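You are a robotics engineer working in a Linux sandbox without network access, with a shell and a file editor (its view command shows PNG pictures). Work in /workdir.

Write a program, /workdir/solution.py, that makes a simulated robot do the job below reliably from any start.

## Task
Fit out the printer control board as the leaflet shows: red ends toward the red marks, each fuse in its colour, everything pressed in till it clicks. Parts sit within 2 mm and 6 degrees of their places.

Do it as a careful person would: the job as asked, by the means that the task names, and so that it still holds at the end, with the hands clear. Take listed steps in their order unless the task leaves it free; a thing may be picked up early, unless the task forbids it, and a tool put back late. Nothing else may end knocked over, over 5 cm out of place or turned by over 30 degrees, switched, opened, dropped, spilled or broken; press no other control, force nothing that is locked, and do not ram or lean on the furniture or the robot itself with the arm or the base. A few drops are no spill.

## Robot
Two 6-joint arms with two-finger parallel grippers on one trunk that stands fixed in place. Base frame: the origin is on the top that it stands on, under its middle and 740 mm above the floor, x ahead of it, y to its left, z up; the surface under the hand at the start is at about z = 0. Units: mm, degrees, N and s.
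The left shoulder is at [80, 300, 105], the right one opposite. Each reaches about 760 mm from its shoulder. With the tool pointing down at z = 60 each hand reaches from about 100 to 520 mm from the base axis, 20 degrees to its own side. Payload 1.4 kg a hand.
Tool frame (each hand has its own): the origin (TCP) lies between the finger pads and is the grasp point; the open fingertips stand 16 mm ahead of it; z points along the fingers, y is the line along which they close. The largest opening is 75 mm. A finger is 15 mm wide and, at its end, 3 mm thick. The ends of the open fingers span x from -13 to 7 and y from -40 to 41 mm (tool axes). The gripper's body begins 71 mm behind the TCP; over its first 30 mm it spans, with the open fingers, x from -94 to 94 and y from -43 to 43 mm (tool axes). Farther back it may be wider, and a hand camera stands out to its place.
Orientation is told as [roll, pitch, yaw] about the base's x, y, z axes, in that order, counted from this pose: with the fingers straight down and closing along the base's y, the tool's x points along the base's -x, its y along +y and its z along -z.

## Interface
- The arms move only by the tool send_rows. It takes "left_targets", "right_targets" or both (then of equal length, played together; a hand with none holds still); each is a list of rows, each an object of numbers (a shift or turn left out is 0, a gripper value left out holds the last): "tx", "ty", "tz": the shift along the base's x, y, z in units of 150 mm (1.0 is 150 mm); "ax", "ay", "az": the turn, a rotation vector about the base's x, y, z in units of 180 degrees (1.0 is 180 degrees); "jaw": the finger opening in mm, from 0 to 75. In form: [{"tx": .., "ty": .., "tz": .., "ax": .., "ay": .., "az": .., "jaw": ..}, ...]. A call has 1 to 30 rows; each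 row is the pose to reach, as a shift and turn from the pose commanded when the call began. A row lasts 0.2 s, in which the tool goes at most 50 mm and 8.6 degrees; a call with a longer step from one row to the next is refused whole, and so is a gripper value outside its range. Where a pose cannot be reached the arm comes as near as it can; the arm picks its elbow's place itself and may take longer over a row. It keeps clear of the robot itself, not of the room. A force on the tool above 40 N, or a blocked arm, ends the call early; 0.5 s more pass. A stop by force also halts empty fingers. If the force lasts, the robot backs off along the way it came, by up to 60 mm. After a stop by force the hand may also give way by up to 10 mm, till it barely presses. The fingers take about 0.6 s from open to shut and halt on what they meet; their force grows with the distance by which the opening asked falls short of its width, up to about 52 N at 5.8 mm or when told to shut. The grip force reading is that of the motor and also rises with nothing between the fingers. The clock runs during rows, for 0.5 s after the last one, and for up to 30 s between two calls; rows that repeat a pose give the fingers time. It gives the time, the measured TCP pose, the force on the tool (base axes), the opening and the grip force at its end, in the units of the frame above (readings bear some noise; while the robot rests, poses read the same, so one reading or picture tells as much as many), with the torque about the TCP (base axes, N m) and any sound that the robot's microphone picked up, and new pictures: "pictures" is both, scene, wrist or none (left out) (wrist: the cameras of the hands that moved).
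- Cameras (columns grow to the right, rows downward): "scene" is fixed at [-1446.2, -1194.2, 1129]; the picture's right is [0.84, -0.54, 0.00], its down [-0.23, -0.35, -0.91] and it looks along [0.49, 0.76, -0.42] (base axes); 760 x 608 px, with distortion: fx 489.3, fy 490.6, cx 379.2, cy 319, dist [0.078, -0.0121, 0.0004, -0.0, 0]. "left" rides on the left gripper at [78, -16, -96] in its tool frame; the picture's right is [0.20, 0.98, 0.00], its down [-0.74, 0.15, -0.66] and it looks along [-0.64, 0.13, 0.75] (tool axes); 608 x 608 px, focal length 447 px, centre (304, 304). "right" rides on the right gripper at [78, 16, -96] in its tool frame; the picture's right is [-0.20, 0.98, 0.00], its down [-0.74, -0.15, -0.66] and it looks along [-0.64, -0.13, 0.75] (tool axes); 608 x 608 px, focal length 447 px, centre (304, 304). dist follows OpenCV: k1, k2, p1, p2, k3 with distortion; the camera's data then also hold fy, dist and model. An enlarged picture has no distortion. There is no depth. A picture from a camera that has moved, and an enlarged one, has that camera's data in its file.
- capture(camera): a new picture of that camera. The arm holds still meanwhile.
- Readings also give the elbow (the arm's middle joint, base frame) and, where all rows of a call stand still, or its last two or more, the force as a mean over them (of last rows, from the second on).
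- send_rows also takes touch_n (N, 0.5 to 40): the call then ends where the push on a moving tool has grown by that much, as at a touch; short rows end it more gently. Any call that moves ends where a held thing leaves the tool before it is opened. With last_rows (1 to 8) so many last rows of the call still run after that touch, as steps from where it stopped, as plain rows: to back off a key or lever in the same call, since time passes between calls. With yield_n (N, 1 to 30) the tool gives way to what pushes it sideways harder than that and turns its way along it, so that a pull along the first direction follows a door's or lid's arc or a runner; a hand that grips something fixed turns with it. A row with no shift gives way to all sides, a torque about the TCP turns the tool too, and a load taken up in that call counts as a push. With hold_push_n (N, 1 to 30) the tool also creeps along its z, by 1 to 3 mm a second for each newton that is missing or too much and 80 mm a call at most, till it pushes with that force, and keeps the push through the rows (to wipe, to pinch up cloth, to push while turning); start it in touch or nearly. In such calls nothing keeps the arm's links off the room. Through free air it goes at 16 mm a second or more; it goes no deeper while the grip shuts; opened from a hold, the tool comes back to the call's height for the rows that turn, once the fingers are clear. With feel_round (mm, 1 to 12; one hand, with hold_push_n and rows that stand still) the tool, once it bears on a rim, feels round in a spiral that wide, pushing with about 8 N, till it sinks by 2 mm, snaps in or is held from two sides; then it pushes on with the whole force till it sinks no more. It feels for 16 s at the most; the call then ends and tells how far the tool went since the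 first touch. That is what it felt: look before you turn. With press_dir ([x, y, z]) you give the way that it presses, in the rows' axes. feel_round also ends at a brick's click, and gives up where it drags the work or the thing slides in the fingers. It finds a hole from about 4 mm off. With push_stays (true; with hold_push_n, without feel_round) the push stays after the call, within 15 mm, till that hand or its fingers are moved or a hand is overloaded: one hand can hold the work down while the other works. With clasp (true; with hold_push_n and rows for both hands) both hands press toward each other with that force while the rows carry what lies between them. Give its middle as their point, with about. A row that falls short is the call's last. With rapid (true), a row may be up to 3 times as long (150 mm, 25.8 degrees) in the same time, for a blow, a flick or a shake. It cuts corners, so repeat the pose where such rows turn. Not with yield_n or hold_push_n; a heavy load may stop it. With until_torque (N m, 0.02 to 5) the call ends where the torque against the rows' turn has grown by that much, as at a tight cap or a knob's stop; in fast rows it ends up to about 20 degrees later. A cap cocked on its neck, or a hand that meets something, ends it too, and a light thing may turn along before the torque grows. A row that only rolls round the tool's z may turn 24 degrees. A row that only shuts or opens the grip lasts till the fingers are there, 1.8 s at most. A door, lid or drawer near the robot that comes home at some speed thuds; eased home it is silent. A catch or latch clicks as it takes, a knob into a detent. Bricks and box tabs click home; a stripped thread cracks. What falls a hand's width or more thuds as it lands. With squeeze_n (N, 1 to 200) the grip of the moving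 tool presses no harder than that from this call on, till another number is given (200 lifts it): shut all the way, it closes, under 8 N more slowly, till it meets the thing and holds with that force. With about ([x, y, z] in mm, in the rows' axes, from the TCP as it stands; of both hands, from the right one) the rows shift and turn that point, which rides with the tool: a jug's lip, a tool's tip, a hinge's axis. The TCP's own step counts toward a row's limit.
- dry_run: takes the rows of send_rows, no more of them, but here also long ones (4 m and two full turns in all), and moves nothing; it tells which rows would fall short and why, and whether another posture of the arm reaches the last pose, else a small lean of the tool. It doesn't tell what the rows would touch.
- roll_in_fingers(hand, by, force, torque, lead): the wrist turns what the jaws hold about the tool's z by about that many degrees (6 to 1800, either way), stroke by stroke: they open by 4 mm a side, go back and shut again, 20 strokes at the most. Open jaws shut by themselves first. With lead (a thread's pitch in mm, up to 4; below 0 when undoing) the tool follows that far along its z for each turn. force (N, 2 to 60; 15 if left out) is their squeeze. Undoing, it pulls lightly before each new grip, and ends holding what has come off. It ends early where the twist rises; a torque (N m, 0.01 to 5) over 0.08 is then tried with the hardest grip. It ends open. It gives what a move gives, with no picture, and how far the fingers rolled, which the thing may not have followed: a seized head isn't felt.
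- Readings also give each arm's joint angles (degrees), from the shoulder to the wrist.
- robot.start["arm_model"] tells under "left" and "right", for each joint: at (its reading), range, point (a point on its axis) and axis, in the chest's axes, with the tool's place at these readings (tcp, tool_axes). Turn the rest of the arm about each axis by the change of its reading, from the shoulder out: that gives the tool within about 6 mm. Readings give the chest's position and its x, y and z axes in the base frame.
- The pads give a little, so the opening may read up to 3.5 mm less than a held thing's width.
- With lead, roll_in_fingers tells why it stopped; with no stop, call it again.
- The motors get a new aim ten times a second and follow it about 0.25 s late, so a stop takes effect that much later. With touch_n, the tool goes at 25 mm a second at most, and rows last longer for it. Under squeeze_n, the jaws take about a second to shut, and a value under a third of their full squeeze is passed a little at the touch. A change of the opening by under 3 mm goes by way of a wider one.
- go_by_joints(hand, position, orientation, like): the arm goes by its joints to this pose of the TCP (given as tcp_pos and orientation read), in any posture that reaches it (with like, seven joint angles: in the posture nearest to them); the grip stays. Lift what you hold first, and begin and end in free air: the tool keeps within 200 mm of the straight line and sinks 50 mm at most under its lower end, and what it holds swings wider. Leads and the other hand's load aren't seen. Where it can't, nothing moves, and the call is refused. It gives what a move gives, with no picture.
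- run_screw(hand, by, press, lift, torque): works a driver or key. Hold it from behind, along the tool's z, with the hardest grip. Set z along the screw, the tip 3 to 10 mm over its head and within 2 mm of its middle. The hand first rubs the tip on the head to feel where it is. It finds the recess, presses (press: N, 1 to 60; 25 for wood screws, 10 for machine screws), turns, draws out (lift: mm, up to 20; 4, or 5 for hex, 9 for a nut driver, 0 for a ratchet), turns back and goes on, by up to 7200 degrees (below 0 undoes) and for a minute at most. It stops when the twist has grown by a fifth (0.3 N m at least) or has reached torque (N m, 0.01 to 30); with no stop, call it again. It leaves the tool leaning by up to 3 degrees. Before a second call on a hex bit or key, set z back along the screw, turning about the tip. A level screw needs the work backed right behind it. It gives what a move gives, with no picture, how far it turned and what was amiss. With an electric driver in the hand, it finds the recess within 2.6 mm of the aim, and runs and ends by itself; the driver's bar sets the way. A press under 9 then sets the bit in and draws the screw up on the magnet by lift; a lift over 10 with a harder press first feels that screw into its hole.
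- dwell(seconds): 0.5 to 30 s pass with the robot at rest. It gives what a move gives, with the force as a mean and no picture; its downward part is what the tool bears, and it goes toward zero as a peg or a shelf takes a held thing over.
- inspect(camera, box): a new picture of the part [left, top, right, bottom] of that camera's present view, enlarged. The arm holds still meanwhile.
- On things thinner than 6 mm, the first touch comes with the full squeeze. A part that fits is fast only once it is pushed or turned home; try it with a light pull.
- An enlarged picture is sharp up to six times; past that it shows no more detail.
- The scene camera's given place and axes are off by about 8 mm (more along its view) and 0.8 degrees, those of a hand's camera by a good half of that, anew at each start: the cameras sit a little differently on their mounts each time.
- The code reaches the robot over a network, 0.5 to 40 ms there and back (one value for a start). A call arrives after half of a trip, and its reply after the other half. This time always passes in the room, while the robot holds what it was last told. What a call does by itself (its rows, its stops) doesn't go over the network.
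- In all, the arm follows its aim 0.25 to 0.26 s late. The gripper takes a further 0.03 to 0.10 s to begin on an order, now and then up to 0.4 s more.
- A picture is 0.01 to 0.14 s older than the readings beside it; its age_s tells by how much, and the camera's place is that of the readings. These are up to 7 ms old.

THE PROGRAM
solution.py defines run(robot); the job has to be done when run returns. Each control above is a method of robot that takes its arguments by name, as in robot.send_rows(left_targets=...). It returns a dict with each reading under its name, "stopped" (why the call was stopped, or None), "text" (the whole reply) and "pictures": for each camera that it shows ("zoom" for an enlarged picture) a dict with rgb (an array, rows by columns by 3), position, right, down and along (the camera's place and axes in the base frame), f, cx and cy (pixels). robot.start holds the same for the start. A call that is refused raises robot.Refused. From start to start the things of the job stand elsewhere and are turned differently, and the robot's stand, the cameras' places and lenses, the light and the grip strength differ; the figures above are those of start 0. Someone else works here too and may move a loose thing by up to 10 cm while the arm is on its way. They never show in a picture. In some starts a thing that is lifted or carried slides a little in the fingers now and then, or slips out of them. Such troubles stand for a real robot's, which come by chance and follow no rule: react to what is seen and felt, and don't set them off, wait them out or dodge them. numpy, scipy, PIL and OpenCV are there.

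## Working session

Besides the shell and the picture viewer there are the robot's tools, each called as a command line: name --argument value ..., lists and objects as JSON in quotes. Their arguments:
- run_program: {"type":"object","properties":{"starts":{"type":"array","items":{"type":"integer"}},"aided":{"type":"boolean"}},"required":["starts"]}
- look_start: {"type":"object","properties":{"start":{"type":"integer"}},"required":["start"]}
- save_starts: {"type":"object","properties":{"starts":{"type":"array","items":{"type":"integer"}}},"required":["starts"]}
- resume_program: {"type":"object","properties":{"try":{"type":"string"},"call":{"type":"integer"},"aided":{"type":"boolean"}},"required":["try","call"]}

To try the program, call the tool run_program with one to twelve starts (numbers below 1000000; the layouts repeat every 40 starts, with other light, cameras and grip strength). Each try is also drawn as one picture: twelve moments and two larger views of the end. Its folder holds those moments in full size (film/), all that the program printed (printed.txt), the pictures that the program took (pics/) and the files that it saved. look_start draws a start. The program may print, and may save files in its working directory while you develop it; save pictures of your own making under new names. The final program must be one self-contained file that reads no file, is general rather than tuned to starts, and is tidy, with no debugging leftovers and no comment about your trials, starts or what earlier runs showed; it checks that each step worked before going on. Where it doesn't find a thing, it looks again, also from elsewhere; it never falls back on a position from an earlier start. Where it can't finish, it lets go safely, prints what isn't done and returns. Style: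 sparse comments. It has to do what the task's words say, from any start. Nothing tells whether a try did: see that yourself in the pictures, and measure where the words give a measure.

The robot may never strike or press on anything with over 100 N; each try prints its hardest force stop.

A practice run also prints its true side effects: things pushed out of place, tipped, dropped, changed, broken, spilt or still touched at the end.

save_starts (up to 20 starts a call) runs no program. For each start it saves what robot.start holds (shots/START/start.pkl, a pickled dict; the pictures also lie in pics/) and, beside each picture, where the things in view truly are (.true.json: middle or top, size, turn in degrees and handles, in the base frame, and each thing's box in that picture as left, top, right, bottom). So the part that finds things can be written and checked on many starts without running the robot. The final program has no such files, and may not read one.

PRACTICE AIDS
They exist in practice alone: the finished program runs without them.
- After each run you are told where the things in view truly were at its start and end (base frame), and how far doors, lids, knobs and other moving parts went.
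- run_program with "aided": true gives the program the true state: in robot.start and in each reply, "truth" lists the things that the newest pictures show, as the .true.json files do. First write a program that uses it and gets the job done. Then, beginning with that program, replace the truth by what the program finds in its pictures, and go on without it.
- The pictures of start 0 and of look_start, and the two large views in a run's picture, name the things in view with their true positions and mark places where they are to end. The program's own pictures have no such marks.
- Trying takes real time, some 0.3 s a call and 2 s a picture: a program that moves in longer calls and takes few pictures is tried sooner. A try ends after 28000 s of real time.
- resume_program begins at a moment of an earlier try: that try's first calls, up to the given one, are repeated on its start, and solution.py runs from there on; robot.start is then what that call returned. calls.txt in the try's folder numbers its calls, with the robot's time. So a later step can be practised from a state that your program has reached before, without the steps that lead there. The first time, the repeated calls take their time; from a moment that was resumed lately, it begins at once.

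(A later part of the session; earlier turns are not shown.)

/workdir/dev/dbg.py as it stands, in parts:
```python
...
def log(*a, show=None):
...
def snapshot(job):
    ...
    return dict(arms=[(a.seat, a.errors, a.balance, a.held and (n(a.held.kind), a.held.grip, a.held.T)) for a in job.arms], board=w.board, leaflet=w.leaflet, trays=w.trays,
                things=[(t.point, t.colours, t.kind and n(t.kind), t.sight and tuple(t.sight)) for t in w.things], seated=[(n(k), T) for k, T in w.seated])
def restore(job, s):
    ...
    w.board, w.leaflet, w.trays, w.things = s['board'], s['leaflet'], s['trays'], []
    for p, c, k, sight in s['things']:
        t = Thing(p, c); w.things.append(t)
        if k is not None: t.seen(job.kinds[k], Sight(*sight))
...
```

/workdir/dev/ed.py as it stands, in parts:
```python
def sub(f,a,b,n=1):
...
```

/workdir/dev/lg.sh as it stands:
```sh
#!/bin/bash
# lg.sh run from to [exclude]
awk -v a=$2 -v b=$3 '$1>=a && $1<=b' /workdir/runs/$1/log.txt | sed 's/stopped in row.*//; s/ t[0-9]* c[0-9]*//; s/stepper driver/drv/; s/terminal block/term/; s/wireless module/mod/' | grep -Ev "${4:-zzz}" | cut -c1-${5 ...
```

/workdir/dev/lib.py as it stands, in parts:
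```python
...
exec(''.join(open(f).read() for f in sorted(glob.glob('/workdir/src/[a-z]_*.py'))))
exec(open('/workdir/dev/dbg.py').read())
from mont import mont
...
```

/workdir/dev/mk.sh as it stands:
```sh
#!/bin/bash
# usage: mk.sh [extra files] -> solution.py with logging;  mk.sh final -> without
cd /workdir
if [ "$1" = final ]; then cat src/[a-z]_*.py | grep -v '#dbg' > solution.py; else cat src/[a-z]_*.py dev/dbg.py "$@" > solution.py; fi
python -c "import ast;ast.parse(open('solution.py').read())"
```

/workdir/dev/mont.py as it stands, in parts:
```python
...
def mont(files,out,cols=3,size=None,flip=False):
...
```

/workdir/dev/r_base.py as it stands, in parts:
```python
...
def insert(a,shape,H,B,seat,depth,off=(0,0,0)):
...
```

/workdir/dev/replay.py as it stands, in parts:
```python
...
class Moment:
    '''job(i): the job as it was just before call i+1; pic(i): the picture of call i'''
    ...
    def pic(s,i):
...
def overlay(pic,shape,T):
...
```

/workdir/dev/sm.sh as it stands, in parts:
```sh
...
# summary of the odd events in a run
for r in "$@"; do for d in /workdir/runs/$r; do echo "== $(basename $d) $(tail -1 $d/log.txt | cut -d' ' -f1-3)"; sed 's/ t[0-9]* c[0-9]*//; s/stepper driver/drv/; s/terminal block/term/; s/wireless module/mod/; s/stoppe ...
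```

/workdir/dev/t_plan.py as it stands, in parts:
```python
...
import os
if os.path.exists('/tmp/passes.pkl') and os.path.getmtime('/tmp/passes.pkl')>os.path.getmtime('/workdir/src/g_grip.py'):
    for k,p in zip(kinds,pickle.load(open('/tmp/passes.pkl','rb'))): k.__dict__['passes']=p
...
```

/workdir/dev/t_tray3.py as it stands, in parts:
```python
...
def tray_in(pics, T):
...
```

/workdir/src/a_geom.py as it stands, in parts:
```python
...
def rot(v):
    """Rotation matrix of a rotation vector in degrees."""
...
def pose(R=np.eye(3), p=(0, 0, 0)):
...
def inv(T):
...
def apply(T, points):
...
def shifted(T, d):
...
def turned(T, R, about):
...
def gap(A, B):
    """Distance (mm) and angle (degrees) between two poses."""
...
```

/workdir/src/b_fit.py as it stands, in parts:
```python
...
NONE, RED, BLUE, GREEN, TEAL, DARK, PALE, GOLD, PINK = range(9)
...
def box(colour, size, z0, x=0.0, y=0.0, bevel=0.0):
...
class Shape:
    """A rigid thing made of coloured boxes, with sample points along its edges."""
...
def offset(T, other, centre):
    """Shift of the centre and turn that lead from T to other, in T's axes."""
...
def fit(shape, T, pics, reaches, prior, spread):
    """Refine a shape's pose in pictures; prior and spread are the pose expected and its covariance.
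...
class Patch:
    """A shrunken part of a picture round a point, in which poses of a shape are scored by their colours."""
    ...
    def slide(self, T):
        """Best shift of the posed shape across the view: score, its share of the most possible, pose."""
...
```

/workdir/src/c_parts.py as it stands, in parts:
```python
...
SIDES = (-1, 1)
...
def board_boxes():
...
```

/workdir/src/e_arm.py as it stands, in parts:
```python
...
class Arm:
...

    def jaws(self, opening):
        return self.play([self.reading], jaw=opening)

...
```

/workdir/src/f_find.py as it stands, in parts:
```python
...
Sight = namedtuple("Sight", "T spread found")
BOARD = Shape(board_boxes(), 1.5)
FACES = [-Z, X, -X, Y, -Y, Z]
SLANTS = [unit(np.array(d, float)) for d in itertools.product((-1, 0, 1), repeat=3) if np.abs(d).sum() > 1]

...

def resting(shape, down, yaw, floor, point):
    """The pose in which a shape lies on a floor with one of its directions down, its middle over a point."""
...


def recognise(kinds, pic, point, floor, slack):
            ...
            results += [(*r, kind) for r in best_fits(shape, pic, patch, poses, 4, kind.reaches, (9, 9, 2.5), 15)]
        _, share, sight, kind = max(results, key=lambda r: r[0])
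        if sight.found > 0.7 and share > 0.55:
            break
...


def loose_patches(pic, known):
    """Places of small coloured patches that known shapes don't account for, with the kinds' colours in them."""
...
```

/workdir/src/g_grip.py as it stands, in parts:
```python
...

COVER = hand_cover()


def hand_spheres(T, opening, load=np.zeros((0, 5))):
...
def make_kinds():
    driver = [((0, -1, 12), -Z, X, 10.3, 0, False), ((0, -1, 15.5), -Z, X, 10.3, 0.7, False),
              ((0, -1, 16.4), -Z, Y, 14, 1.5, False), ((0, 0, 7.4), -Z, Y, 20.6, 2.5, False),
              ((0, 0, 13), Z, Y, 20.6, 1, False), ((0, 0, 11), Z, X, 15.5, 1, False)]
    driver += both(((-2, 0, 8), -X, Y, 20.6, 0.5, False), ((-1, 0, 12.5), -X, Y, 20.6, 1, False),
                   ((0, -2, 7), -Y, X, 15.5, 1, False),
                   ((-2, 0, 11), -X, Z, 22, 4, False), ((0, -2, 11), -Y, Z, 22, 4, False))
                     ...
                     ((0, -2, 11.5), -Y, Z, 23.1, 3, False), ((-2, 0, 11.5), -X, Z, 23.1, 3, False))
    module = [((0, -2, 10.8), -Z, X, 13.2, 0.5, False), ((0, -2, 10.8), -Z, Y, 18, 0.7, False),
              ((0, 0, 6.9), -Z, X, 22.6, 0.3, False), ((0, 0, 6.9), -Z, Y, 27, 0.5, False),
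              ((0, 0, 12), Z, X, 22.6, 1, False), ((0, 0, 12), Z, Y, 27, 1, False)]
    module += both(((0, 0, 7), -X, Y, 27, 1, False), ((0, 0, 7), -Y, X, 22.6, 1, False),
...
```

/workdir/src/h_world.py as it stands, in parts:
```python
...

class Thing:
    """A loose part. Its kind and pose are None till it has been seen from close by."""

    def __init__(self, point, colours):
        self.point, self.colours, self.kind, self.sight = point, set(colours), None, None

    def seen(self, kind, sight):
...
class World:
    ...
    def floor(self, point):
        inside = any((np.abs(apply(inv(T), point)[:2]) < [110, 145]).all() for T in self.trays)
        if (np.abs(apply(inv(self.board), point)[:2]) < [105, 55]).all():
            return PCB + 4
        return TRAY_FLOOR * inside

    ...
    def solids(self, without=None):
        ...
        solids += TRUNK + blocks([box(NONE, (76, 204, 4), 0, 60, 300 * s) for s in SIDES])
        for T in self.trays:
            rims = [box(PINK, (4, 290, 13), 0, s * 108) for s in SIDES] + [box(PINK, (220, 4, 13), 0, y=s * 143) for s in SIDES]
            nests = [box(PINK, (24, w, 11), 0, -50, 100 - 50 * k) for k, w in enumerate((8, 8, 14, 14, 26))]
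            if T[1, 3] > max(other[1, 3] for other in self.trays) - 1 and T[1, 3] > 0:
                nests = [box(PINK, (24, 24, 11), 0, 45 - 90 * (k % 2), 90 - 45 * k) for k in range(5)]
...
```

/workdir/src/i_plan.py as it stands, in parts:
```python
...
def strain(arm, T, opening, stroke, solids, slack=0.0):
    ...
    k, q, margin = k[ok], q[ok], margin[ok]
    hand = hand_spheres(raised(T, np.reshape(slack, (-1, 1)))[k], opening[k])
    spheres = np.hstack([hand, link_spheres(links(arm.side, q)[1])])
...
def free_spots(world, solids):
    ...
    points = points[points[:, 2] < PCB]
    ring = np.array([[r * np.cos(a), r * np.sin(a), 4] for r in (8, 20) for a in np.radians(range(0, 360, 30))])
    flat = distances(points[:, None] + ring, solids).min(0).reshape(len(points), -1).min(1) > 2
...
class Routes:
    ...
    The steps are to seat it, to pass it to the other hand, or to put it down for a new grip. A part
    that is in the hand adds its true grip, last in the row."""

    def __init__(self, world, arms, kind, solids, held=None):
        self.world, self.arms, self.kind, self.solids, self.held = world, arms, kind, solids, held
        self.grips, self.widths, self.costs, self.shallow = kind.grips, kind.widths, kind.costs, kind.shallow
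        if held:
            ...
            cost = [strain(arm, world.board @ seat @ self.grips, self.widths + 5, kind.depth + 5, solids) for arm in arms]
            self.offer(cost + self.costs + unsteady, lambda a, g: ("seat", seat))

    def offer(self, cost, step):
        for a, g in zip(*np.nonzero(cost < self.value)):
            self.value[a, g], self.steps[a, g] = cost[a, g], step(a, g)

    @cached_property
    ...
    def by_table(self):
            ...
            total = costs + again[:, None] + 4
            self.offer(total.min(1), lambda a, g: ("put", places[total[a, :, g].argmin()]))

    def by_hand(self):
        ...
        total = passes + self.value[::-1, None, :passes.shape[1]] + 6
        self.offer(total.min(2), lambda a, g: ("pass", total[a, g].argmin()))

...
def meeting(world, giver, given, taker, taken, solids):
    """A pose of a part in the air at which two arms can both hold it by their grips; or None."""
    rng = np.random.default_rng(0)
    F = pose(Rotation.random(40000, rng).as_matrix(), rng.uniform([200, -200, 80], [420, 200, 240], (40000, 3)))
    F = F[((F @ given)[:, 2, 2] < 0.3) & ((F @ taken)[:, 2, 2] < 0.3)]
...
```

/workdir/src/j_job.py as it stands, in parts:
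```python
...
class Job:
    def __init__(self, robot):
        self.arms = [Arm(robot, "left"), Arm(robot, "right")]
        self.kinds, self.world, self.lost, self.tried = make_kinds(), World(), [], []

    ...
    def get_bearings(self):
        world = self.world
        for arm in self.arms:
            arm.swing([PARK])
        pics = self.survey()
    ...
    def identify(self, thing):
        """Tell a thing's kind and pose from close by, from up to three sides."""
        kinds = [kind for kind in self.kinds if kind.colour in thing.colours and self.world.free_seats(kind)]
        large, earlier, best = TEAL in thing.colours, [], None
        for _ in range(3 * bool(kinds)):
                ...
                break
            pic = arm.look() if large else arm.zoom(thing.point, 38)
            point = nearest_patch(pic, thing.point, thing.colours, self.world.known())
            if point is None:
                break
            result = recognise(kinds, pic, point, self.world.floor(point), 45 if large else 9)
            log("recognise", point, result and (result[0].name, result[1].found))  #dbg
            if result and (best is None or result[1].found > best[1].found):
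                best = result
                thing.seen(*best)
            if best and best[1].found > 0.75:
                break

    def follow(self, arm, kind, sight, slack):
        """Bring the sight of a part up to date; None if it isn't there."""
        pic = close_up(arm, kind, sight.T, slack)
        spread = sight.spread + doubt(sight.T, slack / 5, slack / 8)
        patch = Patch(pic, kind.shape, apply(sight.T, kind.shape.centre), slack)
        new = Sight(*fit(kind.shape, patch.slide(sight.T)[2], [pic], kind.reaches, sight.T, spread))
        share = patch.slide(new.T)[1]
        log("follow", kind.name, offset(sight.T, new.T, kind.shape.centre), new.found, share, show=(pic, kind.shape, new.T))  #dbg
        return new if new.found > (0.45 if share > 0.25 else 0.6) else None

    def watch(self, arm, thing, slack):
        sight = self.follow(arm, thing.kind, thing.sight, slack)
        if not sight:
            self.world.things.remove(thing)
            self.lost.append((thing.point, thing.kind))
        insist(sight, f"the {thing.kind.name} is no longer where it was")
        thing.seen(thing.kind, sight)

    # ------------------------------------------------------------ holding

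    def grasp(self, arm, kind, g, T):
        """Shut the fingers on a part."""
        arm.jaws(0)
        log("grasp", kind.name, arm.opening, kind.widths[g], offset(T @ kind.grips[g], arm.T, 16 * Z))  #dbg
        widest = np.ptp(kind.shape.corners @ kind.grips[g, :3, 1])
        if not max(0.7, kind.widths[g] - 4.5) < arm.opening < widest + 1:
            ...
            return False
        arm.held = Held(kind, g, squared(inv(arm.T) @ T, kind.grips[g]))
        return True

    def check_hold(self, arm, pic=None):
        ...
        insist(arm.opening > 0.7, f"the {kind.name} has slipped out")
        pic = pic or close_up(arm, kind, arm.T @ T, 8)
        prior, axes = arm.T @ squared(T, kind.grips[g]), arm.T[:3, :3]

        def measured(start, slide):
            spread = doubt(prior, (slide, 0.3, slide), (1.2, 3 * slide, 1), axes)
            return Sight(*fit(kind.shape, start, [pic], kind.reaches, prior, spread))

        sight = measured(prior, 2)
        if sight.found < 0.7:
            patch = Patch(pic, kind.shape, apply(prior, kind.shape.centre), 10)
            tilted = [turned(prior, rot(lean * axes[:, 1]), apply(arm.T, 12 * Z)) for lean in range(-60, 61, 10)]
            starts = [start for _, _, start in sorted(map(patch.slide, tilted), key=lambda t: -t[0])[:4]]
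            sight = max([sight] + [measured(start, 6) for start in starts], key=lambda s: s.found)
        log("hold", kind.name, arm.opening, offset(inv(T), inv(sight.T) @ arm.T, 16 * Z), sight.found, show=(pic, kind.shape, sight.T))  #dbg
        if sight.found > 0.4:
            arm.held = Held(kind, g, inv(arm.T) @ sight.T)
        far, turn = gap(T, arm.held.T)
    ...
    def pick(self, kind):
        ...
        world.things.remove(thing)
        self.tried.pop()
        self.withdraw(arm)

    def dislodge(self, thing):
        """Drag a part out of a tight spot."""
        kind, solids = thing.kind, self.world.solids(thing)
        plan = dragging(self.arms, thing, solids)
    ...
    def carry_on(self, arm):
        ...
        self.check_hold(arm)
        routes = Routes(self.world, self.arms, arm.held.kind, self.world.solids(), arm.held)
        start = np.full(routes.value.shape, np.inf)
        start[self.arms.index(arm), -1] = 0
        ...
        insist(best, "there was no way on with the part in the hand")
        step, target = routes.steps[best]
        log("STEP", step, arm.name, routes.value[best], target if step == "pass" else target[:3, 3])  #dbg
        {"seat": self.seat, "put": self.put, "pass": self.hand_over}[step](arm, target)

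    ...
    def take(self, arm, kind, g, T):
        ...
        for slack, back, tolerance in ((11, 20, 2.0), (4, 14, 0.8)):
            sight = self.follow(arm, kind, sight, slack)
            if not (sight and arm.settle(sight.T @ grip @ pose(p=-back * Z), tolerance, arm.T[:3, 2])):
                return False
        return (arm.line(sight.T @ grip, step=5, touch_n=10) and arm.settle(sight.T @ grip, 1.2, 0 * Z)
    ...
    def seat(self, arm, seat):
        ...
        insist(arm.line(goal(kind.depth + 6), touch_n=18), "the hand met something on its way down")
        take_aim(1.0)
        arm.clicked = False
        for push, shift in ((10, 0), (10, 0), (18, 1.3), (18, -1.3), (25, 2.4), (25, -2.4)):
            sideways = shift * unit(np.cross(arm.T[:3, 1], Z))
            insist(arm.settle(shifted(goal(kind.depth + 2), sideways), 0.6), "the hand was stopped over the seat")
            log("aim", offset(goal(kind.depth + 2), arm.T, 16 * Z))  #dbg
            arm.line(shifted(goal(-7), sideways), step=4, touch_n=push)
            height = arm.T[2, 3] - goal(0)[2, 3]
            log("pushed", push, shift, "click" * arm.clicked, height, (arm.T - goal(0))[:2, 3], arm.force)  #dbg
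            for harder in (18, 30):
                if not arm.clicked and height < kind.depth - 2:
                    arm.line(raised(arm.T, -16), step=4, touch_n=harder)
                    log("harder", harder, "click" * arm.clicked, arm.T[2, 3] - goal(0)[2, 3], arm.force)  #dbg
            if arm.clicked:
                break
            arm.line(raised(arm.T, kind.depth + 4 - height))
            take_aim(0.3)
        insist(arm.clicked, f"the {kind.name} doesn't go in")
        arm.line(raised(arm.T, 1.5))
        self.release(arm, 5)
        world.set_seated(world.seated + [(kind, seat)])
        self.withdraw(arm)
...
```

```bash
cd /workdir/dev && cat > t_rec.py <<'E'
from replay import *
M=Moment('031_start36'); ims=[]
for i,pt in ((105,[477.1,-153.7,12.]),(529,[477.1,-153.7,12.]),(531,[477.1,-153.7,12.])):
    p=M.pic(i); j=M.j; kind=j.kinds[3]; shape=kind.shape; point=np.array(pt); uv=p.pixel(point)
    patch=Patch(p,shape,point,9)
    for down in FACES:
        if down[0]+0.1*down[1]<0: continue
        height = apply(resting(shape, down, 0, 0, point), shape.centre)[2]
        poses=[resting(shape, down, yaw, 0, p.point(uv, height)) for yaw in range(0, 360, 15)]
        r=max(best_fits(shape,p,patch,poses,2,kind.reaches,(9,9,2.5),15),key=lambda r:r[0])
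        print(i,down,round(max(patch.slide(T)[0] for T in poses)),round(r[0]),round(r[1],2),round(r[2].found,2),r[2].T[2,:3])
        if abs(down[2]) and i<530: ims.append(overlay(p,shape,r[2].T))
mont(ims,'/tmp/m.png',4,400,True)
E
OMP_NUM_THREADS=1 python3 t_rec.py
```

```text
105 [-0. -0. -1.] 242 262 0.7 0.93 [0.   0.01 1.  ]
105 [1. 0. 0.] 191 63 0.44 0.31 [-1.    0.07  0.01]
105 [0. 1. 0.] 141 124 0.37 0.65 [ 0.06 -0.93 -0.36]
105 [0. 0. 1.] 264 267 0.67 0.91 [ 0.02 -0.03 -1.  ]
529 [-0. -0. -1.] 283 295 0.7 0.94 [ 0.01 -0.    1.  ]
529 [1. 0. 0.] 220 77 0.48 0.33 [-1.   -0.05  0.01]
529 [0. 1. 0.] 202 115 0.59 0.41 [ 0.17 -0.9  -0.4 ]
529 [0. 0. 1.] 301 220 0.7 0.66 [ 0.04 -0.04 -1.  ]
531 [-0. -0. -1.] 307 321 0.71 0.96 [ 0.01 -0.    1.  ]
531 [1. 0. 0.] 227 70 0.44 0.31 [-1.    0.03  0.06]
531 [0. 1. 0.] 268 133 0.55 0.47 [ 0.1  -0.99 -0.12]
531 [0. 0. 1.] 297 132 0.6 0.43 [ 0.   -0.08 -1.  ]
```

View /tmp/m.png

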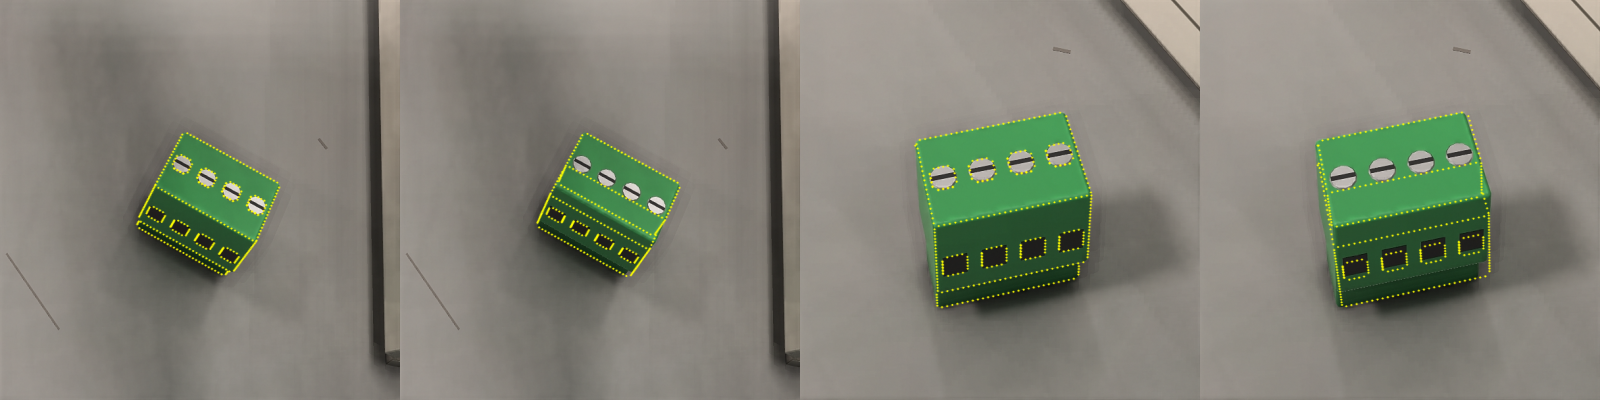

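```bash
cd /workdir && for d in runs/029* runs/031*; do [ -f $d/log.txt ] && { echo == $d; sed 's/ t[0-9]* c[0-9]*//; s/wireless module/mod/' $d/log.txt | awk '/PICK mod/{f=1} /PICK fan/{f=0} f' | grep -E 'PICK|grasp|pushed|harder|SETBACK|confirm|STEP' | cut -c1-90 | head -12; }; done
```

```text
== runs/029_start0
365 PICK mod [ 344.3 -134. 13.4] left 63 27.00 0.76 [-0.1 -0.4 -0.9]
377 grasp mod 25.80 27.00 [ 1. 0.4 1. -0.1 0.3 0.2]
380 STEP seat left 0.76 [ 74. -26. 42.1]
388 pushed 10 0  2.03 [-0. -0.2] [-5.7 3.5 -2.7]
389 harder 18 click -1.57 [-5.3 4.3 -1.5]
394 confirm [-0.5 -0.1 -0.4 -0.3 -0.1 -0. ] 0.45
== runs/029_start13
418 PICK mod [ 499.6 -226. 7.7] right 54 27.00 0.50 [-0. -0. -1.]
428 grasp mod 26.00 27.00 [ 0.1 -0.5 1. 0.1 -0.3 -0.1]
431 STEP seat right 0.50 [ 74. -26. 42.1]
441 pushed 10 0  3.10 [ 0. -0.1] [-2.2 -1.3 -2.1]
442 harder 18 click -1.01 [-4.6 -2.7 1.9]
447 confirm [ 0.5 -0. -0.4 0.5 -0.4 -0.1] 0.60
== runs/029_start15
== runs/029_start34
1081 PICK mod [ 83.5 -38.4 7.6] right 56 27.00 0.75 [ 0.2 0.1 -1. ]
1090 grasp mod 26.00 27.00 [-0.8 0.4 -0.3 -0.1 0. -0. ]
1093 STEP put right 4.72 [280. -0. 0.]
1100 PICK mod [280.2 0.6 5.5] left 37 22.60 0.30 [-0. -0. -1.]
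1105 SETBACK the mod is no longer where it was (None None)
1120 PICK mod [280.4 -0.2 8.5] left 37 22.60 0.30 [-0.1 -0. -1. ]
1130 grasp mod 21.10 22.60 [-0.6 -0.1 0.7 0.3 -0.4 -0.1]
1133 STEP seat left 0.48 [ 74. -26. 42.1]
1142 pushed 10 0  2.29 [0.5 0.5] [-5.4 3.1 -3.9]
1143 harder 18  1.85 [-3.5 2.9 0.2]
1144 harder 30  1.66 [-2.3 1.9 6.1]
1147 pushed 10 0  2.75 [-0.2 -0.5] [-3.6 2.1 -3.1]
== runs/029_start4
1147 PICK mod [188.3 -83.6 17.7] left 16 13.20 1.44 [ 0.2 -0.1 -1. ]
1156 grasp mod 12.40 13.20 [ 0.3 1.2 -0.5 0.4 -0.1 -0.2]
1159 STEP seat left 1.44 [ 74. -26. 42.1]
1167 pushed 10 0  6.56 [-0.8 -0.6] [-3.1 1.2 -0.9]
1172 pushed 10 0  8.01 [-1.6 -3.4] [-2.8 0.7 -0.2]
1176 pushed 18 1.30  0.99 [-0. 0.3] [ 0.8 5. 12.1]
1177 harder 18 click 0.46 [-1.2 4.4 2.8]
1182 confirm [ 0.1 -0.4 0.2 0.9 -0.3 -0.7] 0.73
== runs/029_start9
452 PICK mod [ 88.6 -455. 7.5] right 40 22.60 0.36 [ 0.2 0.1 -1. ]
456 SETBACK the mod is no longer where it was (None None)
468 PICK mod [ 88.9 -452. 7.4] right 40 22.60 0.36 [ 0.2 0.1 -1. ]
478 grasp mod 21.10 22.60 [-0.5 -0.3 0.4 -0.3 0.3 0.3]
481 STEP seat right 0.61 [ 74. -26. 42.1]
490 pushed 10 0  7.24 [ 0.7 -0.8] [-4.2 -5.6 -1.5]
494 pushed 10 0  5.11 [ 1.6 -1.2] [-2. -3.4 -2.6]
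500 pushed 18 1.30  7.11 [-0.8 -1.4] [-4.1 -5.9 0.2]
507 pushed 18 -1.30  7.66 [ 3. -1.8] [-4.1 -3.9 1.5]
512 pushed 25 2.40 click 0.20 [-0.3 -0.4] [-0.1 3.1 14. ]
517 confirm [ 0.1 0.2 -0.2 -1.4 -0.9 0.1] 0.67
== runs/031_start36
626 PICK mod [ 374.2 -374.7 14.2] right 37 22.60 0.57 [-0. -0.1 -1. ]
634 grasp mod 21.50 22.60 [ 1.5 -1.3 0.3 0.3 0.2 -0.4]
637 STEP seat right 0.57 [ 74. -26. 42.1]
646 pushed 10 0  3.62 [ 0.1 -0.6] [-3.8 -5.4 -3.4]
647 harder 18 click 1.60 [-4.9 -4.2 -0.5]
652 confirm [-0.1 -0.2 0. -1.3 -1.5 0.6] 0.81
== runs/031_start4
435 PICK mod [190.5 -85. 12.3] right 53 22.60 1.25 [ 0.1 0. -1. ]
444 grasp mod 20.90 22.60 [-0.2 0.5 1. -0.1 -0.1 0.1]
447 STEP put right 4.72 [280.1 40. 0. ]
454 PICK mod [282.1 39.7 8.8] left 37 22.60 0.30 [ 0. -0. -1.]
463 grasp mod 21.40 22.60 [ 0.1 0.6 0.9 -0.1 -0. 0. ]
466 STEP seat left 0.47 [ 74. -26. 42.1]
474 pushed 10 0  2.51 [-0. -0.9] [-3.6 3.1 -2.8]
475 harder 18  0.12 [-5.3 3.1 0.2]
476 harder 30  -0.26 [-4.1 1.7 5.6]
484 pushed 10 0  3.23 [0.6 3.1] [0.2 0. 0.7]
485 harder 18  2.94 [-3.2 1.3 0.4]
486 harder 30  -4.83 [-2.1 -5.6 25.6]
== runs/031_start6
581 PICK mod [ 375.2 -354.3 8.5] right 20 18.00 1.21 [ 0.1 0.2 -1. ]
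588 SETBACK the mod is no longer where it was (None None)
606 PICK mod [ 376.4 -354.1 7.6] right 56 27.00 0.57 [ 0.2 0.1 -1. ]
614 grasp mod 25.60 27.00 [0.2 0.7 0.9 0.1 0.3 0.4]
617 STEP seat right 0.93 [ 74. -26. 42.1]
627 pushed 10 0  1.60 [ 0.1 -0.2] [-0.7 -2.9 5.1]
628 harder 18 click -5.44 [ 0.3 -0.2 18.7]
633 confirm [ 0.8 -0.1 -0.9 -0.6 -0.3 -0.3] 0.51
== runs/031_start9
650 PICK mod [ 84.4 -456. 7.8] right 40 22.60 0.54 [ 0.1 0.1 -1. ]
660 grasp mod 21.20 22.60 [ 0.4 0.7 -0.1 -0.2 0.1 -0.1]
663 STEP seat right 0.65 [ 74. -26. 42.1]
672 pushed 10 0 click 3.54 [ 1.5 -1.3] [-3.7 -6. -4.1]
677 confirm [ 0. -0.2 0.4 1.4 -0.1 -0. ] 0.72
```

```bash
cd /workdir && dev/lg.sh 029_start34 1100 1105 | cut -c1-100;  dev/lg.sh 029_start9 452 456| cut -c1-100; dev/lg.sh 031_start6 581 606 | cut -c1-100; python3 dev/mont.py /tmp/m.png 4 400 1 $(ls runs/029_start34/o110[0-5]_follow.jpg runs/029_start9/o045[3-6]_follow.jpg runs/031_start6/o058[2-8]_follow.jpg)
```

```text
1100 PICK mod [280.2 0.6 5.5] left 37 22.60 0.30 [-0. -0. -1.]
1103 follow mod [ 2.7 1.7 -0.1 -2.5 0.2 -0.4] 0.89 0.71
1105 follow mod [-0.2 0.1 0.6 0.7 -0.1 0.2] 0.79 0.24
1105 SETBACK the mod is no longer where it was (None None)
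452 board [ 0.4 1.2 -0.3 -0.1 0. 0.3] 0.98
452 confirm [-0. -0. 0. -0.3 -0.1 -0.1] 0.78
452 PICK mod [ 88.6 -455. 7.5] right 40 22.60 0.36 [ 0.2 0.1 -1. ]
454 follow mod [ 3.3 1.1 1.4 0.7 0.1 -0.2] 0.79 0.76
456 follow mod [-1.1 0. -0.1 -0.4 0.1 -0.1] 0.83 0.17
456 SETBACK the mod is no longer where it was (None None)
581 board [ 0.4 -0.1 -0.7 0.1 -0.1 -0. ] 0.93
581 confirm [-0.1 0. 0.1 0.2 0.1 0.3] 0.78
581 PICK mod [ 375.2 -354.3 8.5] right 20 18.00 1.21 [ 0.1 0.2 -1. ]
583 follow mod [-3. 0.1 -2.5 5.4 -1.4 -0.4] 0.82 0.46
585 follow mod [ 0.2 -0.1 -0.5 1. -0.2 -0.3] 0.86 0.41
588 follow mod [-0.2 0.2 0.4 -0. -0. 0. ] 0.14 -0.31
588 SETBACK the mod is no longer where it was (None None)
592 board [-1.5 -0.7 -0.1 0.3 -0.3 -0.1] 0.91
596 candidates (([ 377. -352.] {1}) ([ 157. -580.] {1, 2}))
598 recognise [ 384.9 -362.2 10. ] (mod 0.55)
600 recognise [ 384.3 -363.2 8.5] (mod 0.77)
600 identified [ 376.4 -354.1 7.6] (mod [0. 0. 1.] -140.33 0.77)
602 recognise [ 146.2 -613.2 12. ] None
604 recognise [ 140.1 -609.2 12. ] None
606 recognise [ 149.3 -550.7 12. ] None
606 identified [ 156.7 -579.9 12. ] None
606 PICK mod [ 376.4 -354.1 7.6] right 56 27.00 0.57 [ 0.2 0.1 -1. ]
```

View /tmp/m.png

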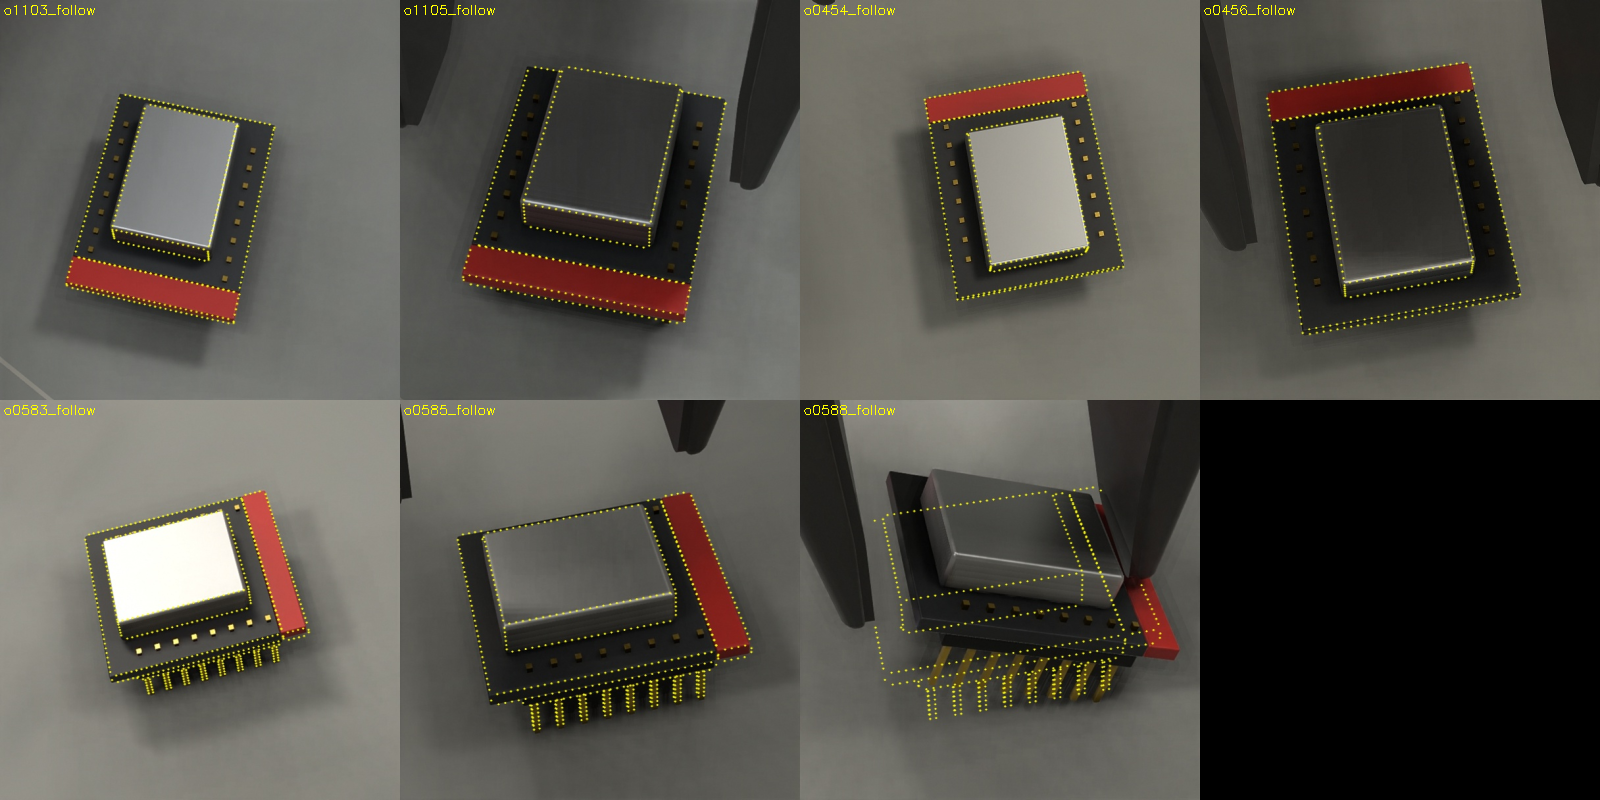

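```bash
cd /workdir && cp -r src dev/bak/src031 && cat dev/ed.py && cat > /tmp/e1.py <<'E'
import sys; sys.path.insert(0,'/workdir/dev')
from ed import sub
S='/workdir/src/'
# --- trays
sub(S+'f_find.py','''BOARD = Shape(board_boxes(), 1.5)
''','''BOARD = Shape(board_boxes(), 1.5)
TRAY = Shape([box(PINK, (220, 290, 3), 10)], 3)
''')
sub(S+'f_find.py','''def resting(shape''','''def tray_in(pic, T):
    """A tray's pose, made to agree with as much of its lip as a picture shows."""
    spread = doubt(T, (15, 15, 0.1), (0.05, 0.05, 2))
    sight = max((Sight(*fit(TRAY, T @ pose(p=(x, y, 0)), [pic], (20, 12, 6, 3, 2, 1.5), T, spread))
                 for x, y in ((0, 0), (15, 15), (-15, -15))), key=lambda s: s.found)
    log("tray", offset(T, sight.T, TRAY.centre), sight.found, show=(pic, TRAY, sight.T)) if sight.found else 0  #dbg
    return level(sight.T) if sight.found > 0.35 else T


def resting(shape''')
sub(S+'f_find.py','''        _, share, sight, kind = max(results, key=lambda r: r[0])
''','''        _, share, sight, kind = max(results, key=lambda r: r[0] * (1 + 0.08 * r[2].T[2, 2]))
''')
sub(S+'h_world.py','''class Thing:
    """A loose part. Its kind and pose are None till it has been seen from close by."""

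    def __init__(self, point, colours):
        self.point, self.colours, self.kind, self.sight = point, set(colours), None, None
''','''def rim(trays, point):
    """How far a point lies outside the lip of the nearest tray, and the way out."""
    options = []
    for T in trays:
        p = apply(inv(T), point)
        k = (np.abs(p) - TRAY.high)[:2].argmax()
        options.append((abs(p[k]) - TRAY.high[k], np.sign(p[k]) * T[:3, k]))
    return min(options, key=lambda option: option[0], default=(np.inf, X))


class Thing:
    """A loose part. Once seen from close by, it has a kind, a pose, and the trays as they showed beside it."""

    def __init__(self, point, colours):
        self.point, self.colours, self.kind, self.sight, self.trays = point, set(colours), None, None, []
''')
sub(S+'h_world.py','''        inside = any((np.abs(apply(inv(T), point)[:2]) < [110, 145]).all() for T in self.trays)
''','')
sub(S+'h_world.py','return TRAY_FLOOR * inside','return TRAY_FLOOR * (rim(self.trays, point)[0] < 0)')
sub(S+'h_world.py','''        for T in self.trays:
            rims''','''        for T in without and without.trays or self.trays:
            rims''')
sub(S+'h_world.py','if T[1, 3] > max(other[1, 3] for other in self.trays) - 1 and T[1, 3] > 0:','if T[1, 3] > self.board[1, 3]:')
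sub(S+'j_job.py','''            pic = arm.look() if large else arm.zoom(thing.point, 38)
            point = nearest_patch(pic, thing.point, thing.colours, self.world.known())
            if point is None:
                break
            result = recognise(kinds, pic, point, self.world.floor(point), 45 if large else 9)
''','''            pic = arm.look() if large else arm.zoom(thing.point, 38)
            point = nearest_patch(pic, thing.point, thing.colours, world.known())
            if point is None:
                break
            if abs(rim(world.trays, point)[0]) < 50 and not large:
                wider = arm.zoom(point, 85)
                world.trays = [tray_in(wider, T) for T in world.trays]
            result = recognise(kinds, pic, point, world.floor(point), 45 if large else 9)
''')
sub(S+'j_job.py','''        kinds = [kind for kind in self.kinds if kind.colour in thing.colours and self.world.free_seats(kind)]
''','''        world = self.world
        kinds = [kind for kind in self.kinds if kind.colour in thing.colours and world.free_seats(kind)]
''')
sub(S+'j_job.py','''                best = result
                thing.seen(*best)
''','''                best, thing.trays = result, world.trays
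                thing.seen(*best)
''')
# --- grips
sub(S+'g_grip.py','''COVER = hand_cover()
''','''COVER = hand_cover()
BETWEEN = np.array([[x, 0, 14.5, 0, s] for x in FINGER[1, 1:3] for s in np.linspace(-0.75, 0.75, 7)])
''')
sub(S+'g_grip.py','''              ((0, -1, 16.4), -Z, Y, 14, 1.5, False), ((0, 0, 7.4), -Z, Y, 20.6, 2.5, False),
              ((0, 0, 13), Z, Y, 20.6, 1, False), ((0, 0, 11), Z, X, 15.5, 1, False)]
    driver += both(((-2, 0, 8), -X, Y, 20.6, 0.5, False), ((-1, 0, 12.5), -X, Y, 20.6, 1, False),
''','''              ((0, 1.2, 11.8), -Z, Y, 18.4, 0.7, False),
              ((0, 0, 13), Z, Y, 20.6, 1, False), ((0, 0, 11), Z, X, 15.5, 1, False)]
    driver += [((-s, 1.2, 17.8), -s * X, Y, 18.4, 0.8, False) for s in SIDES]
    driver += both(((-2, 0, 8), -X, Y, 20.6, 0.5, False), ((-1, 0, 12.5), -X, Y, 20.6, 1, False),
''')
sub(S+'g_grip.py','''    module = [((0, -2, 10.8), -Z, X, 13.2, 0.5, False), ((0, -2, 10.8), -Z, Y, 18, 0.7, False),
              ((0, 0, 6.9), -Z, X, 22.6, 0.3, False), ((0, 0, 6.9), -Z, Y, 27, 0.5, False),
''','''    module = [((0, 0, 6.9), -Z, Y, 27, 0, False), ((0, -2, 10.6), -Z, X, 13.2, 0.5, False),
              ((0, 0, 7.2), -Z, X, 22.6, 1.8, False),
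''')
sub(S+'i_plan.py','hand = hand_spheres(raised(T, np.reshape(slack, (-1, 1)))[k], opening[k])','hand = hand_spheres(raised(T, np.reshape(slack, (-1, 1)))[k], opening[k], BETWEEN)')
sub(S+'i_plan.py','for r in (8, 20) for a','for r in (8, 19, 30) for a')
# --- arm
sub(S+'e_arm.py','''    def jaws(self''','''    def press(self, force, **options):
        return self.play([self.reading] * 5, hold_push_n=force, press_dir=[0, 0, -1], **options)

    def jaws(self''')
# --- following
sub(S+'j_job.py','''    def follow(self, arm, kind, sight, slack):
        """Bring the sight of a part up to date; None if it isn't there."""
        pic = close_up(arm, kind, sight.T, slack)
        spread = sight.spread + doubt(sight.T, slack / 5, slack / 8)
        patch = Patch(pic, kind.shape, apply(sight.T, kind.shape.centre), slack)
        new = Sight(*fit(kind.shape, patch.slide(sight.T)[2], [pic], kind.reaches, sight.T, spread))
        share = patch.slide(new.T)[1]
        log("follow", kind.name, offset(sight.T, new.T, kind.shape.centre), new.found, share, show=(pic, kind.shape, new.T))  #dbg
        return new if new.found > (0.45 if share > 0.25 else 0.6) else None

    def watch(self, arm, thing, slack):
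        sight = self.follow(arm, thing.kind, thing.sight, slack)
        if not sight:
            self.world.things.remove(thing)
            self.lost.append((thing.point, thing.kind))
        insist(sight, f"the {thing.kind.name} is no longer where it was")
        thing.seen(thing.kind, sight)
''','''    def watch(self, arm, thing, slack):
        """Bring the sight of a loose part up to date."""
        kind, pic = thing.kind, close_up(arm, thing.kind, thing.sight.T, slack)
        sight, share = follow(pic, kind, thing.sight, slack)
        there = sight.found > (0.45 if share > 0.25 else 0.6)
        if there and sight.found < 0.72 and not kind.large:
            rival = recognise([kind], pic, apply(sight.T, kind.shape.centre), self.world.floor(thing.point), slack)
            there = not (rival and rival[1].found > sight.found + 0.15 and gap(rival[1].T, sight.T)[1] > 15
                         and abs(rival[1].T[2, 2] - sight.T[2, 2]) > 0.2)
        if not there:
            self.world.things.remove(thing)
            self.lost.append((thing.point, kind))
        insist(there, f"the {kind.name} is no longer as it was")
        thing.seen(kind, sight)
''')
sub(S+'f_find.py','''def loose_patches(''','''def follow(pic, kind, sight, slack):
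    """A new sight of a part within some mm of an earlier one, and how well its colours agree."""
    spread = sight.spread + doubt(sight.T, slack / 5, slack / 8)
    patch = Patch(pic, kind.shape, apply(sight.T, kind.shape.centre), slack)
    new = Sight(*fit(kind.shape, patch.slide(sight.T)[2], [pic], kind.reaches, sight.T, spread))
    log("follow", kind.name, offset(sight.T, new.T, kind.shape.centre), new.found, patch.slide(new.T)[1], show=(pic, kind.shape, new.T))  #dbg
    return new, patch.slide(new.T)[1]


def loose_patches(''')
sub(S+'j_job.py','''            sight = self.follow(arm, kind, sight, slack)
            if not (sight and arm.settle(sight.T @ grip @ pose(p=-back * Z), tolerance, arm.T[:3, 2])):
''','''            sight, _ = follow(close_up(arm, kind, sight.T, slack), kind, sight, slack)
            if not (sight.found > 0.4 and arm.settle(sight.T @ grip @ pose(p=-back * Z), tolerance, arm.T[:3, 2])):
''')
# --- holding
sub(S+'j_job.py','''        arm.held = Held(kind, g, squared(inv(arm.T) @ T, kind.grips[g]))
''','''        arm.held, self.steps = Held(kind, g, squared(inv(arm.T) @ T, kind.grips[g])), []
''')
sub(S+'j_job.py','self.kinds, self.world, self.lost, self.tried = make_kinds(), World(), [], []','self.kinds, self.world = make_kinds(), World()\n        self.lost, self.tried, self.steps = [], [], []')
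sub(S+'j_job.py','''        pic = pic or close_up(arm, kind, arm.T @ T, 8)
        prior, axes = arm.T @ squared(T, kind.grips[g]), arm.T[:3, :3]

        def measured(start, slide):
            spread = doubt(prior, (slide, 0.3, slide), (1.2, 3 * slide, 1), axes)
            return Sight(*fit(kind.shape, start, [pic], kind.reaches, prior, spread))

        sight = measured(prior, 2)
        if sight.found < 0.7:
            patch = Patch(pic, kind.shape, apply(prior, kind.shape.centre), 10)
            tilted = [turned(prior, rot(lean * axes[:, 1]), apply(arm.T, 12 * Z)) for lean in range(-60, 61, 10)]
            starts = [start for _, _, start in sorted(map(patch.slide, tilted), key=lambda t: -t[0])[:4]]
            sight = max([sight] + [measured(start, 6) for start in starts], key=lambda s: s.found)
''','''        pic = pic or close_up(arm, kind, arm.T @ T, 8)
        prior, axes = arm.T @ squared(T, kind.grips[g]), arm.T[:3, :3]
        askew = max(0.3, abs(arm.opening + 0.9 - kind.widths[g]) / 2)

        def measured(start, slide):
            spread = doubt(prior, (slide, askew, slide), (0.9 + askew, 3 * slide, 0.7 + askew), axes)
            return Sight(*fit(kind.shape, start, [pic], kind.reaches, prior, spread))

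        sight = max(measured(prior, 2), measured(arm.T @ T, 2), key=lambda s: s.found)
        if sight.found < 0.62:
            patch = Patch(pic, kind.shape, apply(prior, kind.shape.centre), 10)
            tilted = [turned(prior, rot(lean * axes[:, 1]), apply(arm.T, 12 * Z)) for lean in range(-60, 61, 10)]
            starts = [start for _, _, start in sorted(map(patch.slide, tilted), key=lambda t: -t[0])[:4]]
            rival = max((measured(start, 6) for start in starts), key=lambda s: s.found)
            sight = rival if rival.found > sight.found + 0.15 and rival.found > 0.6 else sight
''')
sub(S+'j_job.py','''        self.tried.pop()
        self.withdraw(arm)
''','''        self.tried.pop()
        outside, way = rim(thing.trays, thing.point)
        if 0 < outside < 18:  # it may reach under the lip
            arm.line(shifted(arm.T, 8 * way + Z))
        self.withdraw(arm)
''')
sub(S+'j_job.py','''self.world.solids(), arm.held)
''','''self.world.solids(), arm.held, self.steps)
''')
sub(S+'j_job.py','''        step, target = routes.steps[best]
''','''        step, target = routes.steps[best]
        self.steps.append(step)
''')
sub(S+'i_plan.py','''    that is in the hand adds its true grip, last in the row."""

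    def __init__(self, world, arms, kind, solids, held=None):
        self.world, self.arms, self.kind, self.solids, self.held = world, arms, kind, solids, held
''','''    that is in the hand adds its true grip, last in the row; the steps that failed with it cost more."""

    def __init__(self, world, arms, kind, solids, held=None, failed=()):
        self.world, self.arms, self.kind, self.solids, self.held, self.failed = world, arms, kind, solids, held, failed
''')
sub(S+'i_plan.py','''            self.offer(cost + self.costs + unsteady, lambda a, g: ("seat", seat))

    def offer(self, cost, step):
        for a, g in zip(*np.nonzero(cost < self.value)):
            self.value[a, g], self.steps[a, g] = cost[a, g], step(a, g)
''','''            self.offer("seat", cost + self.costs + unsteady, lambda a, g: seat)

    def offer(self, step, cost, target):
        cost[:, -1] += self.failed.count(step) * (3 + RANDOM.random())
        for a, g in zip(*np.nonzero(cost < self.value)):
            self.value[a, g], self.steps[a, g] = cost[a, g], (step, target(a, g))
''')
sub(S+'i_plan.py','self.offer(total.min(1), lambda a, g: ("put", places[total[a, :, g].argmin()]))','total += self.failed.count("put") * RANDOM.random(len(places))[:, None]\n            self.offer("put", total.min(1), lambda a, g: places[total[a, :, g].argmin()])')
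sub(S+'i_plan.py','''        self.offer(total.min(2), lambda a, g: ("pass", total[a, g].argmin()))''','''        total += self.failed.count("pass") * RANDOM.random(passes.shape[1])
        self.offer("pass", total.min(2), lambda a, g: total[a, g].argmin())''')
sub(S+'i_plan.py','''PARK = ''','''RANDOM = np.random.default_rng(0)
PARK = ''')
sub(S+'i_plan.py','''    rng = np.random.default_rng(0)
    F = pose(Rotation.random(40000, rng).as_matrix(), rng.uniform(''','''    F = pose(Rotation.random(40000, RANDOM).as_matrix(), RANDOM.uniform(''')
# --- seating
s=open(S+'j_job.py').read()
a=s.index('        take_aim(1.0)\n'); b=s.index('        self.release(arm, 5)\n')
s=s[:a]+'''        arm.clicked = False
        for slack in (1.0, 1.5, 1.5):
            take_aim(slack)
            insist(arm.settle(goal(kind.depth + 2), 0.6), "the hand was stopped over the seat")
            log("aim", offset(goal(kind.depth + 2), arm.T, 16 * Z))  #dbg
            arm.line(goal(-7), step=4, touch_n=10)
            log("pushed", "click" * arm.clicked, (arm.T - goal(0))[:3, 3], arm.force)  #dbg
            if not arm.clicked:
                arm.press(20, feel_round=4)
                log("felt", "click" * arm.clicked, (arm.T - goal(0))[:3, 3], arm.force)  #dbg
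            if arm.clicked:
                break
            arm.line(raised(arm.T, max(goal(kind.depth + 5)[2, 3] - arm.T[2, 3], 5)))
        insist(arm.clicked, f"the {kind.name} doesn't go in")
        arm.press(12)
        log("home", (arm.T - goal(0))[:3, 3], arm.force)  #dbg
'''+s[b:]
open(S+'j_job.py','w').write(s)
sub('/workdir/dev/dbg.py','t.sight and tuple(t.sight)) for t','t.sight and tuple(t.sight), t.trays) for t')
sub('/workdir/dev/dbg.py',"""for p, c, k, sight in s['things']:
        t = Thing(p, c); w.things.append(t)""","""for p, c, k, sight, *more in s['things']:
        t = Thing(p, c); w.things.append(t); t.trays = more[0] if more else []""")
E
python3 /tmp/e1.py && dev/mk.sh && python3 -c "import solution" && cat dev/t_plan.py
```

```text
def sub(f,a,b,n=1):
    f='/workdir/src/'+f; s=open(f).read(); assert a in s,(f,a); assert n!=1 or s.count(a)==1,('twice',f,a); open(f,'w').write(s.replace(a,b))Traceback (most recent call last):
  File "/tmp/e1.py", line 5, in <module>
    sub(S+'f_find.py','''BOARD = Shape(board_boxes(), 1.5)
    ~~~^^^^^^^^^^^^^^^^^^^^^^^^^^^^^^^^^^^^^^^^^^^^^^^^^^^
    ''','''BOARD = Shape(board_boxes(), 1.5)
    ^^^^^^^^^^^^^^^^^^^^^^^^^^^^^^^^^^^^^^^^
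    TRAY = Shape([box(PINK, (220, 290, 3), 10)], 3)
    ^^^^^^^^^^^^^^^^^^^^^^^^^^^^^^^^^^^^^^^^^^^^^^^
    ''')
    ^^^^
  File "/workdir/dev/ed.py", line 2, in sub
    f='/workdir/src/'+f; s=open(f).read(); assert a in s,(f,a); assert n!=1 or s.count(a)==1,('twice',f,a); open(f,'w').write(s.replace(a,b))
                           ~~~~^^^
FileNotFoundError: [Errno 2] No such file or directory: '/workdir/src//workdir/src/f_find.py'
```

```bash
cd /workdir && cat > dev/ed.py <<'E'
def sub(f,a,b,n=1):
    f=f if f[0]=='/' else '/workdir/src/'+f; s=open(f).read(); assert a in s,(f,a); assert n!=1 or s.count(a)==1,('twice',f,a); open(f,'w').write(s.replace(a,b))
E
python3 /tmp/e1.py && dev/mk.sh && python3 -c "import solution" && cat dev/t_plan.py
```

```text
from lib import *
kinds=make_kinds(); K={k.name:k for k in kinds}
import os
if os.path.exists('/tmp/passes.pkl') and os.path.getmtime('/tmp/passes.pkl')>os.path.getmtime('/workdir/src/g_grip.py'):
    for k,p in zip(kinds,pickle.load(open('/tmp/passes.pkl','rb'))): k.__dict__['passes']=p
else: pickle.dump([k.passes for k in kinds],open('/tmp/passes.pkl','wb'))
def world_of(n):
    w=World(); w.board=tfrom(tr(n,'control board')[0])
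    l=tr(n,'control board leaflet')[0]; R=rot([0,0,l['yaw']+90]); w.leaflet=pose(R,np.array([*l['centre'][:2],0])-R@[96,0,0])
    w.trays=[pose(rot([0,0,t['yaw']+90]),[*t['centre'][:2],0]) for nm in('driver tray','fuse tray') for t in tr(n,nm)]
    for k in kinds:
        for t in tr(n,k.name):
            down=-Z if t['tilt']<45 else k.rests[min(1,len(k.rests)-1)]
            T=resting(k.shape,down,t['yaw'],max(t['foot_top_z'][0],0) if not k.large else t['foot_top_z'][1]-44,t['centre'])
            th=Thing(None,[k.colour]); th.seen(k,Sight(T,None,1)); w.things.append(th)
    return w
def arms_of(n):
    s=start_of(0); A=[Arm(Fake(s),h) for h in('left','right')]
    for a in A: a.angles=PARK.copy()
    return A
if __name__=='__main__':
  for n in map(int,sys.argv[1:]):
    w=world_of(n); A=arms_of(n); out=[]; t0=time.time()
    for k in kinds:
        for th in [t for t in w.things if t.kind is k]:
            solids=w.solids(th); R=Routes(w,A,k,solids); st=picking(A,k,th.sight.T,solids)
            b=R.best(st)
            if b is None: d=dragging(A,th,solids); out.append('DRAG %s'%(d and (d[0].name,d[1][:3,2].round(1),d[1][2,1].round(2),round(d[2]),d[3].round()),)); out.append(f'{k.name[:3]}:NONE(pick {np.isfinite(st).sum()} seat {np.isfinite(R.value).sum()}) at {th.point[:2].round()}'); seat=w.free_seats(k)[0]
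            else:
                out.append(f'{k.name[:3]}:{"LR"[b[0]]}{R.steps[b][0][:3]}{(st+R.value)[b]:.0f}'); seat=R.steps[b][1] if R.steps[b][0]=='seat' else w.free_seats(k)[0]
            w.things.remove(th); w.set_seated(w.seated+[(k,seat)])
    print(n,'%.0fs'%(time.time()-t0),' '.join(out),flush=True)
```

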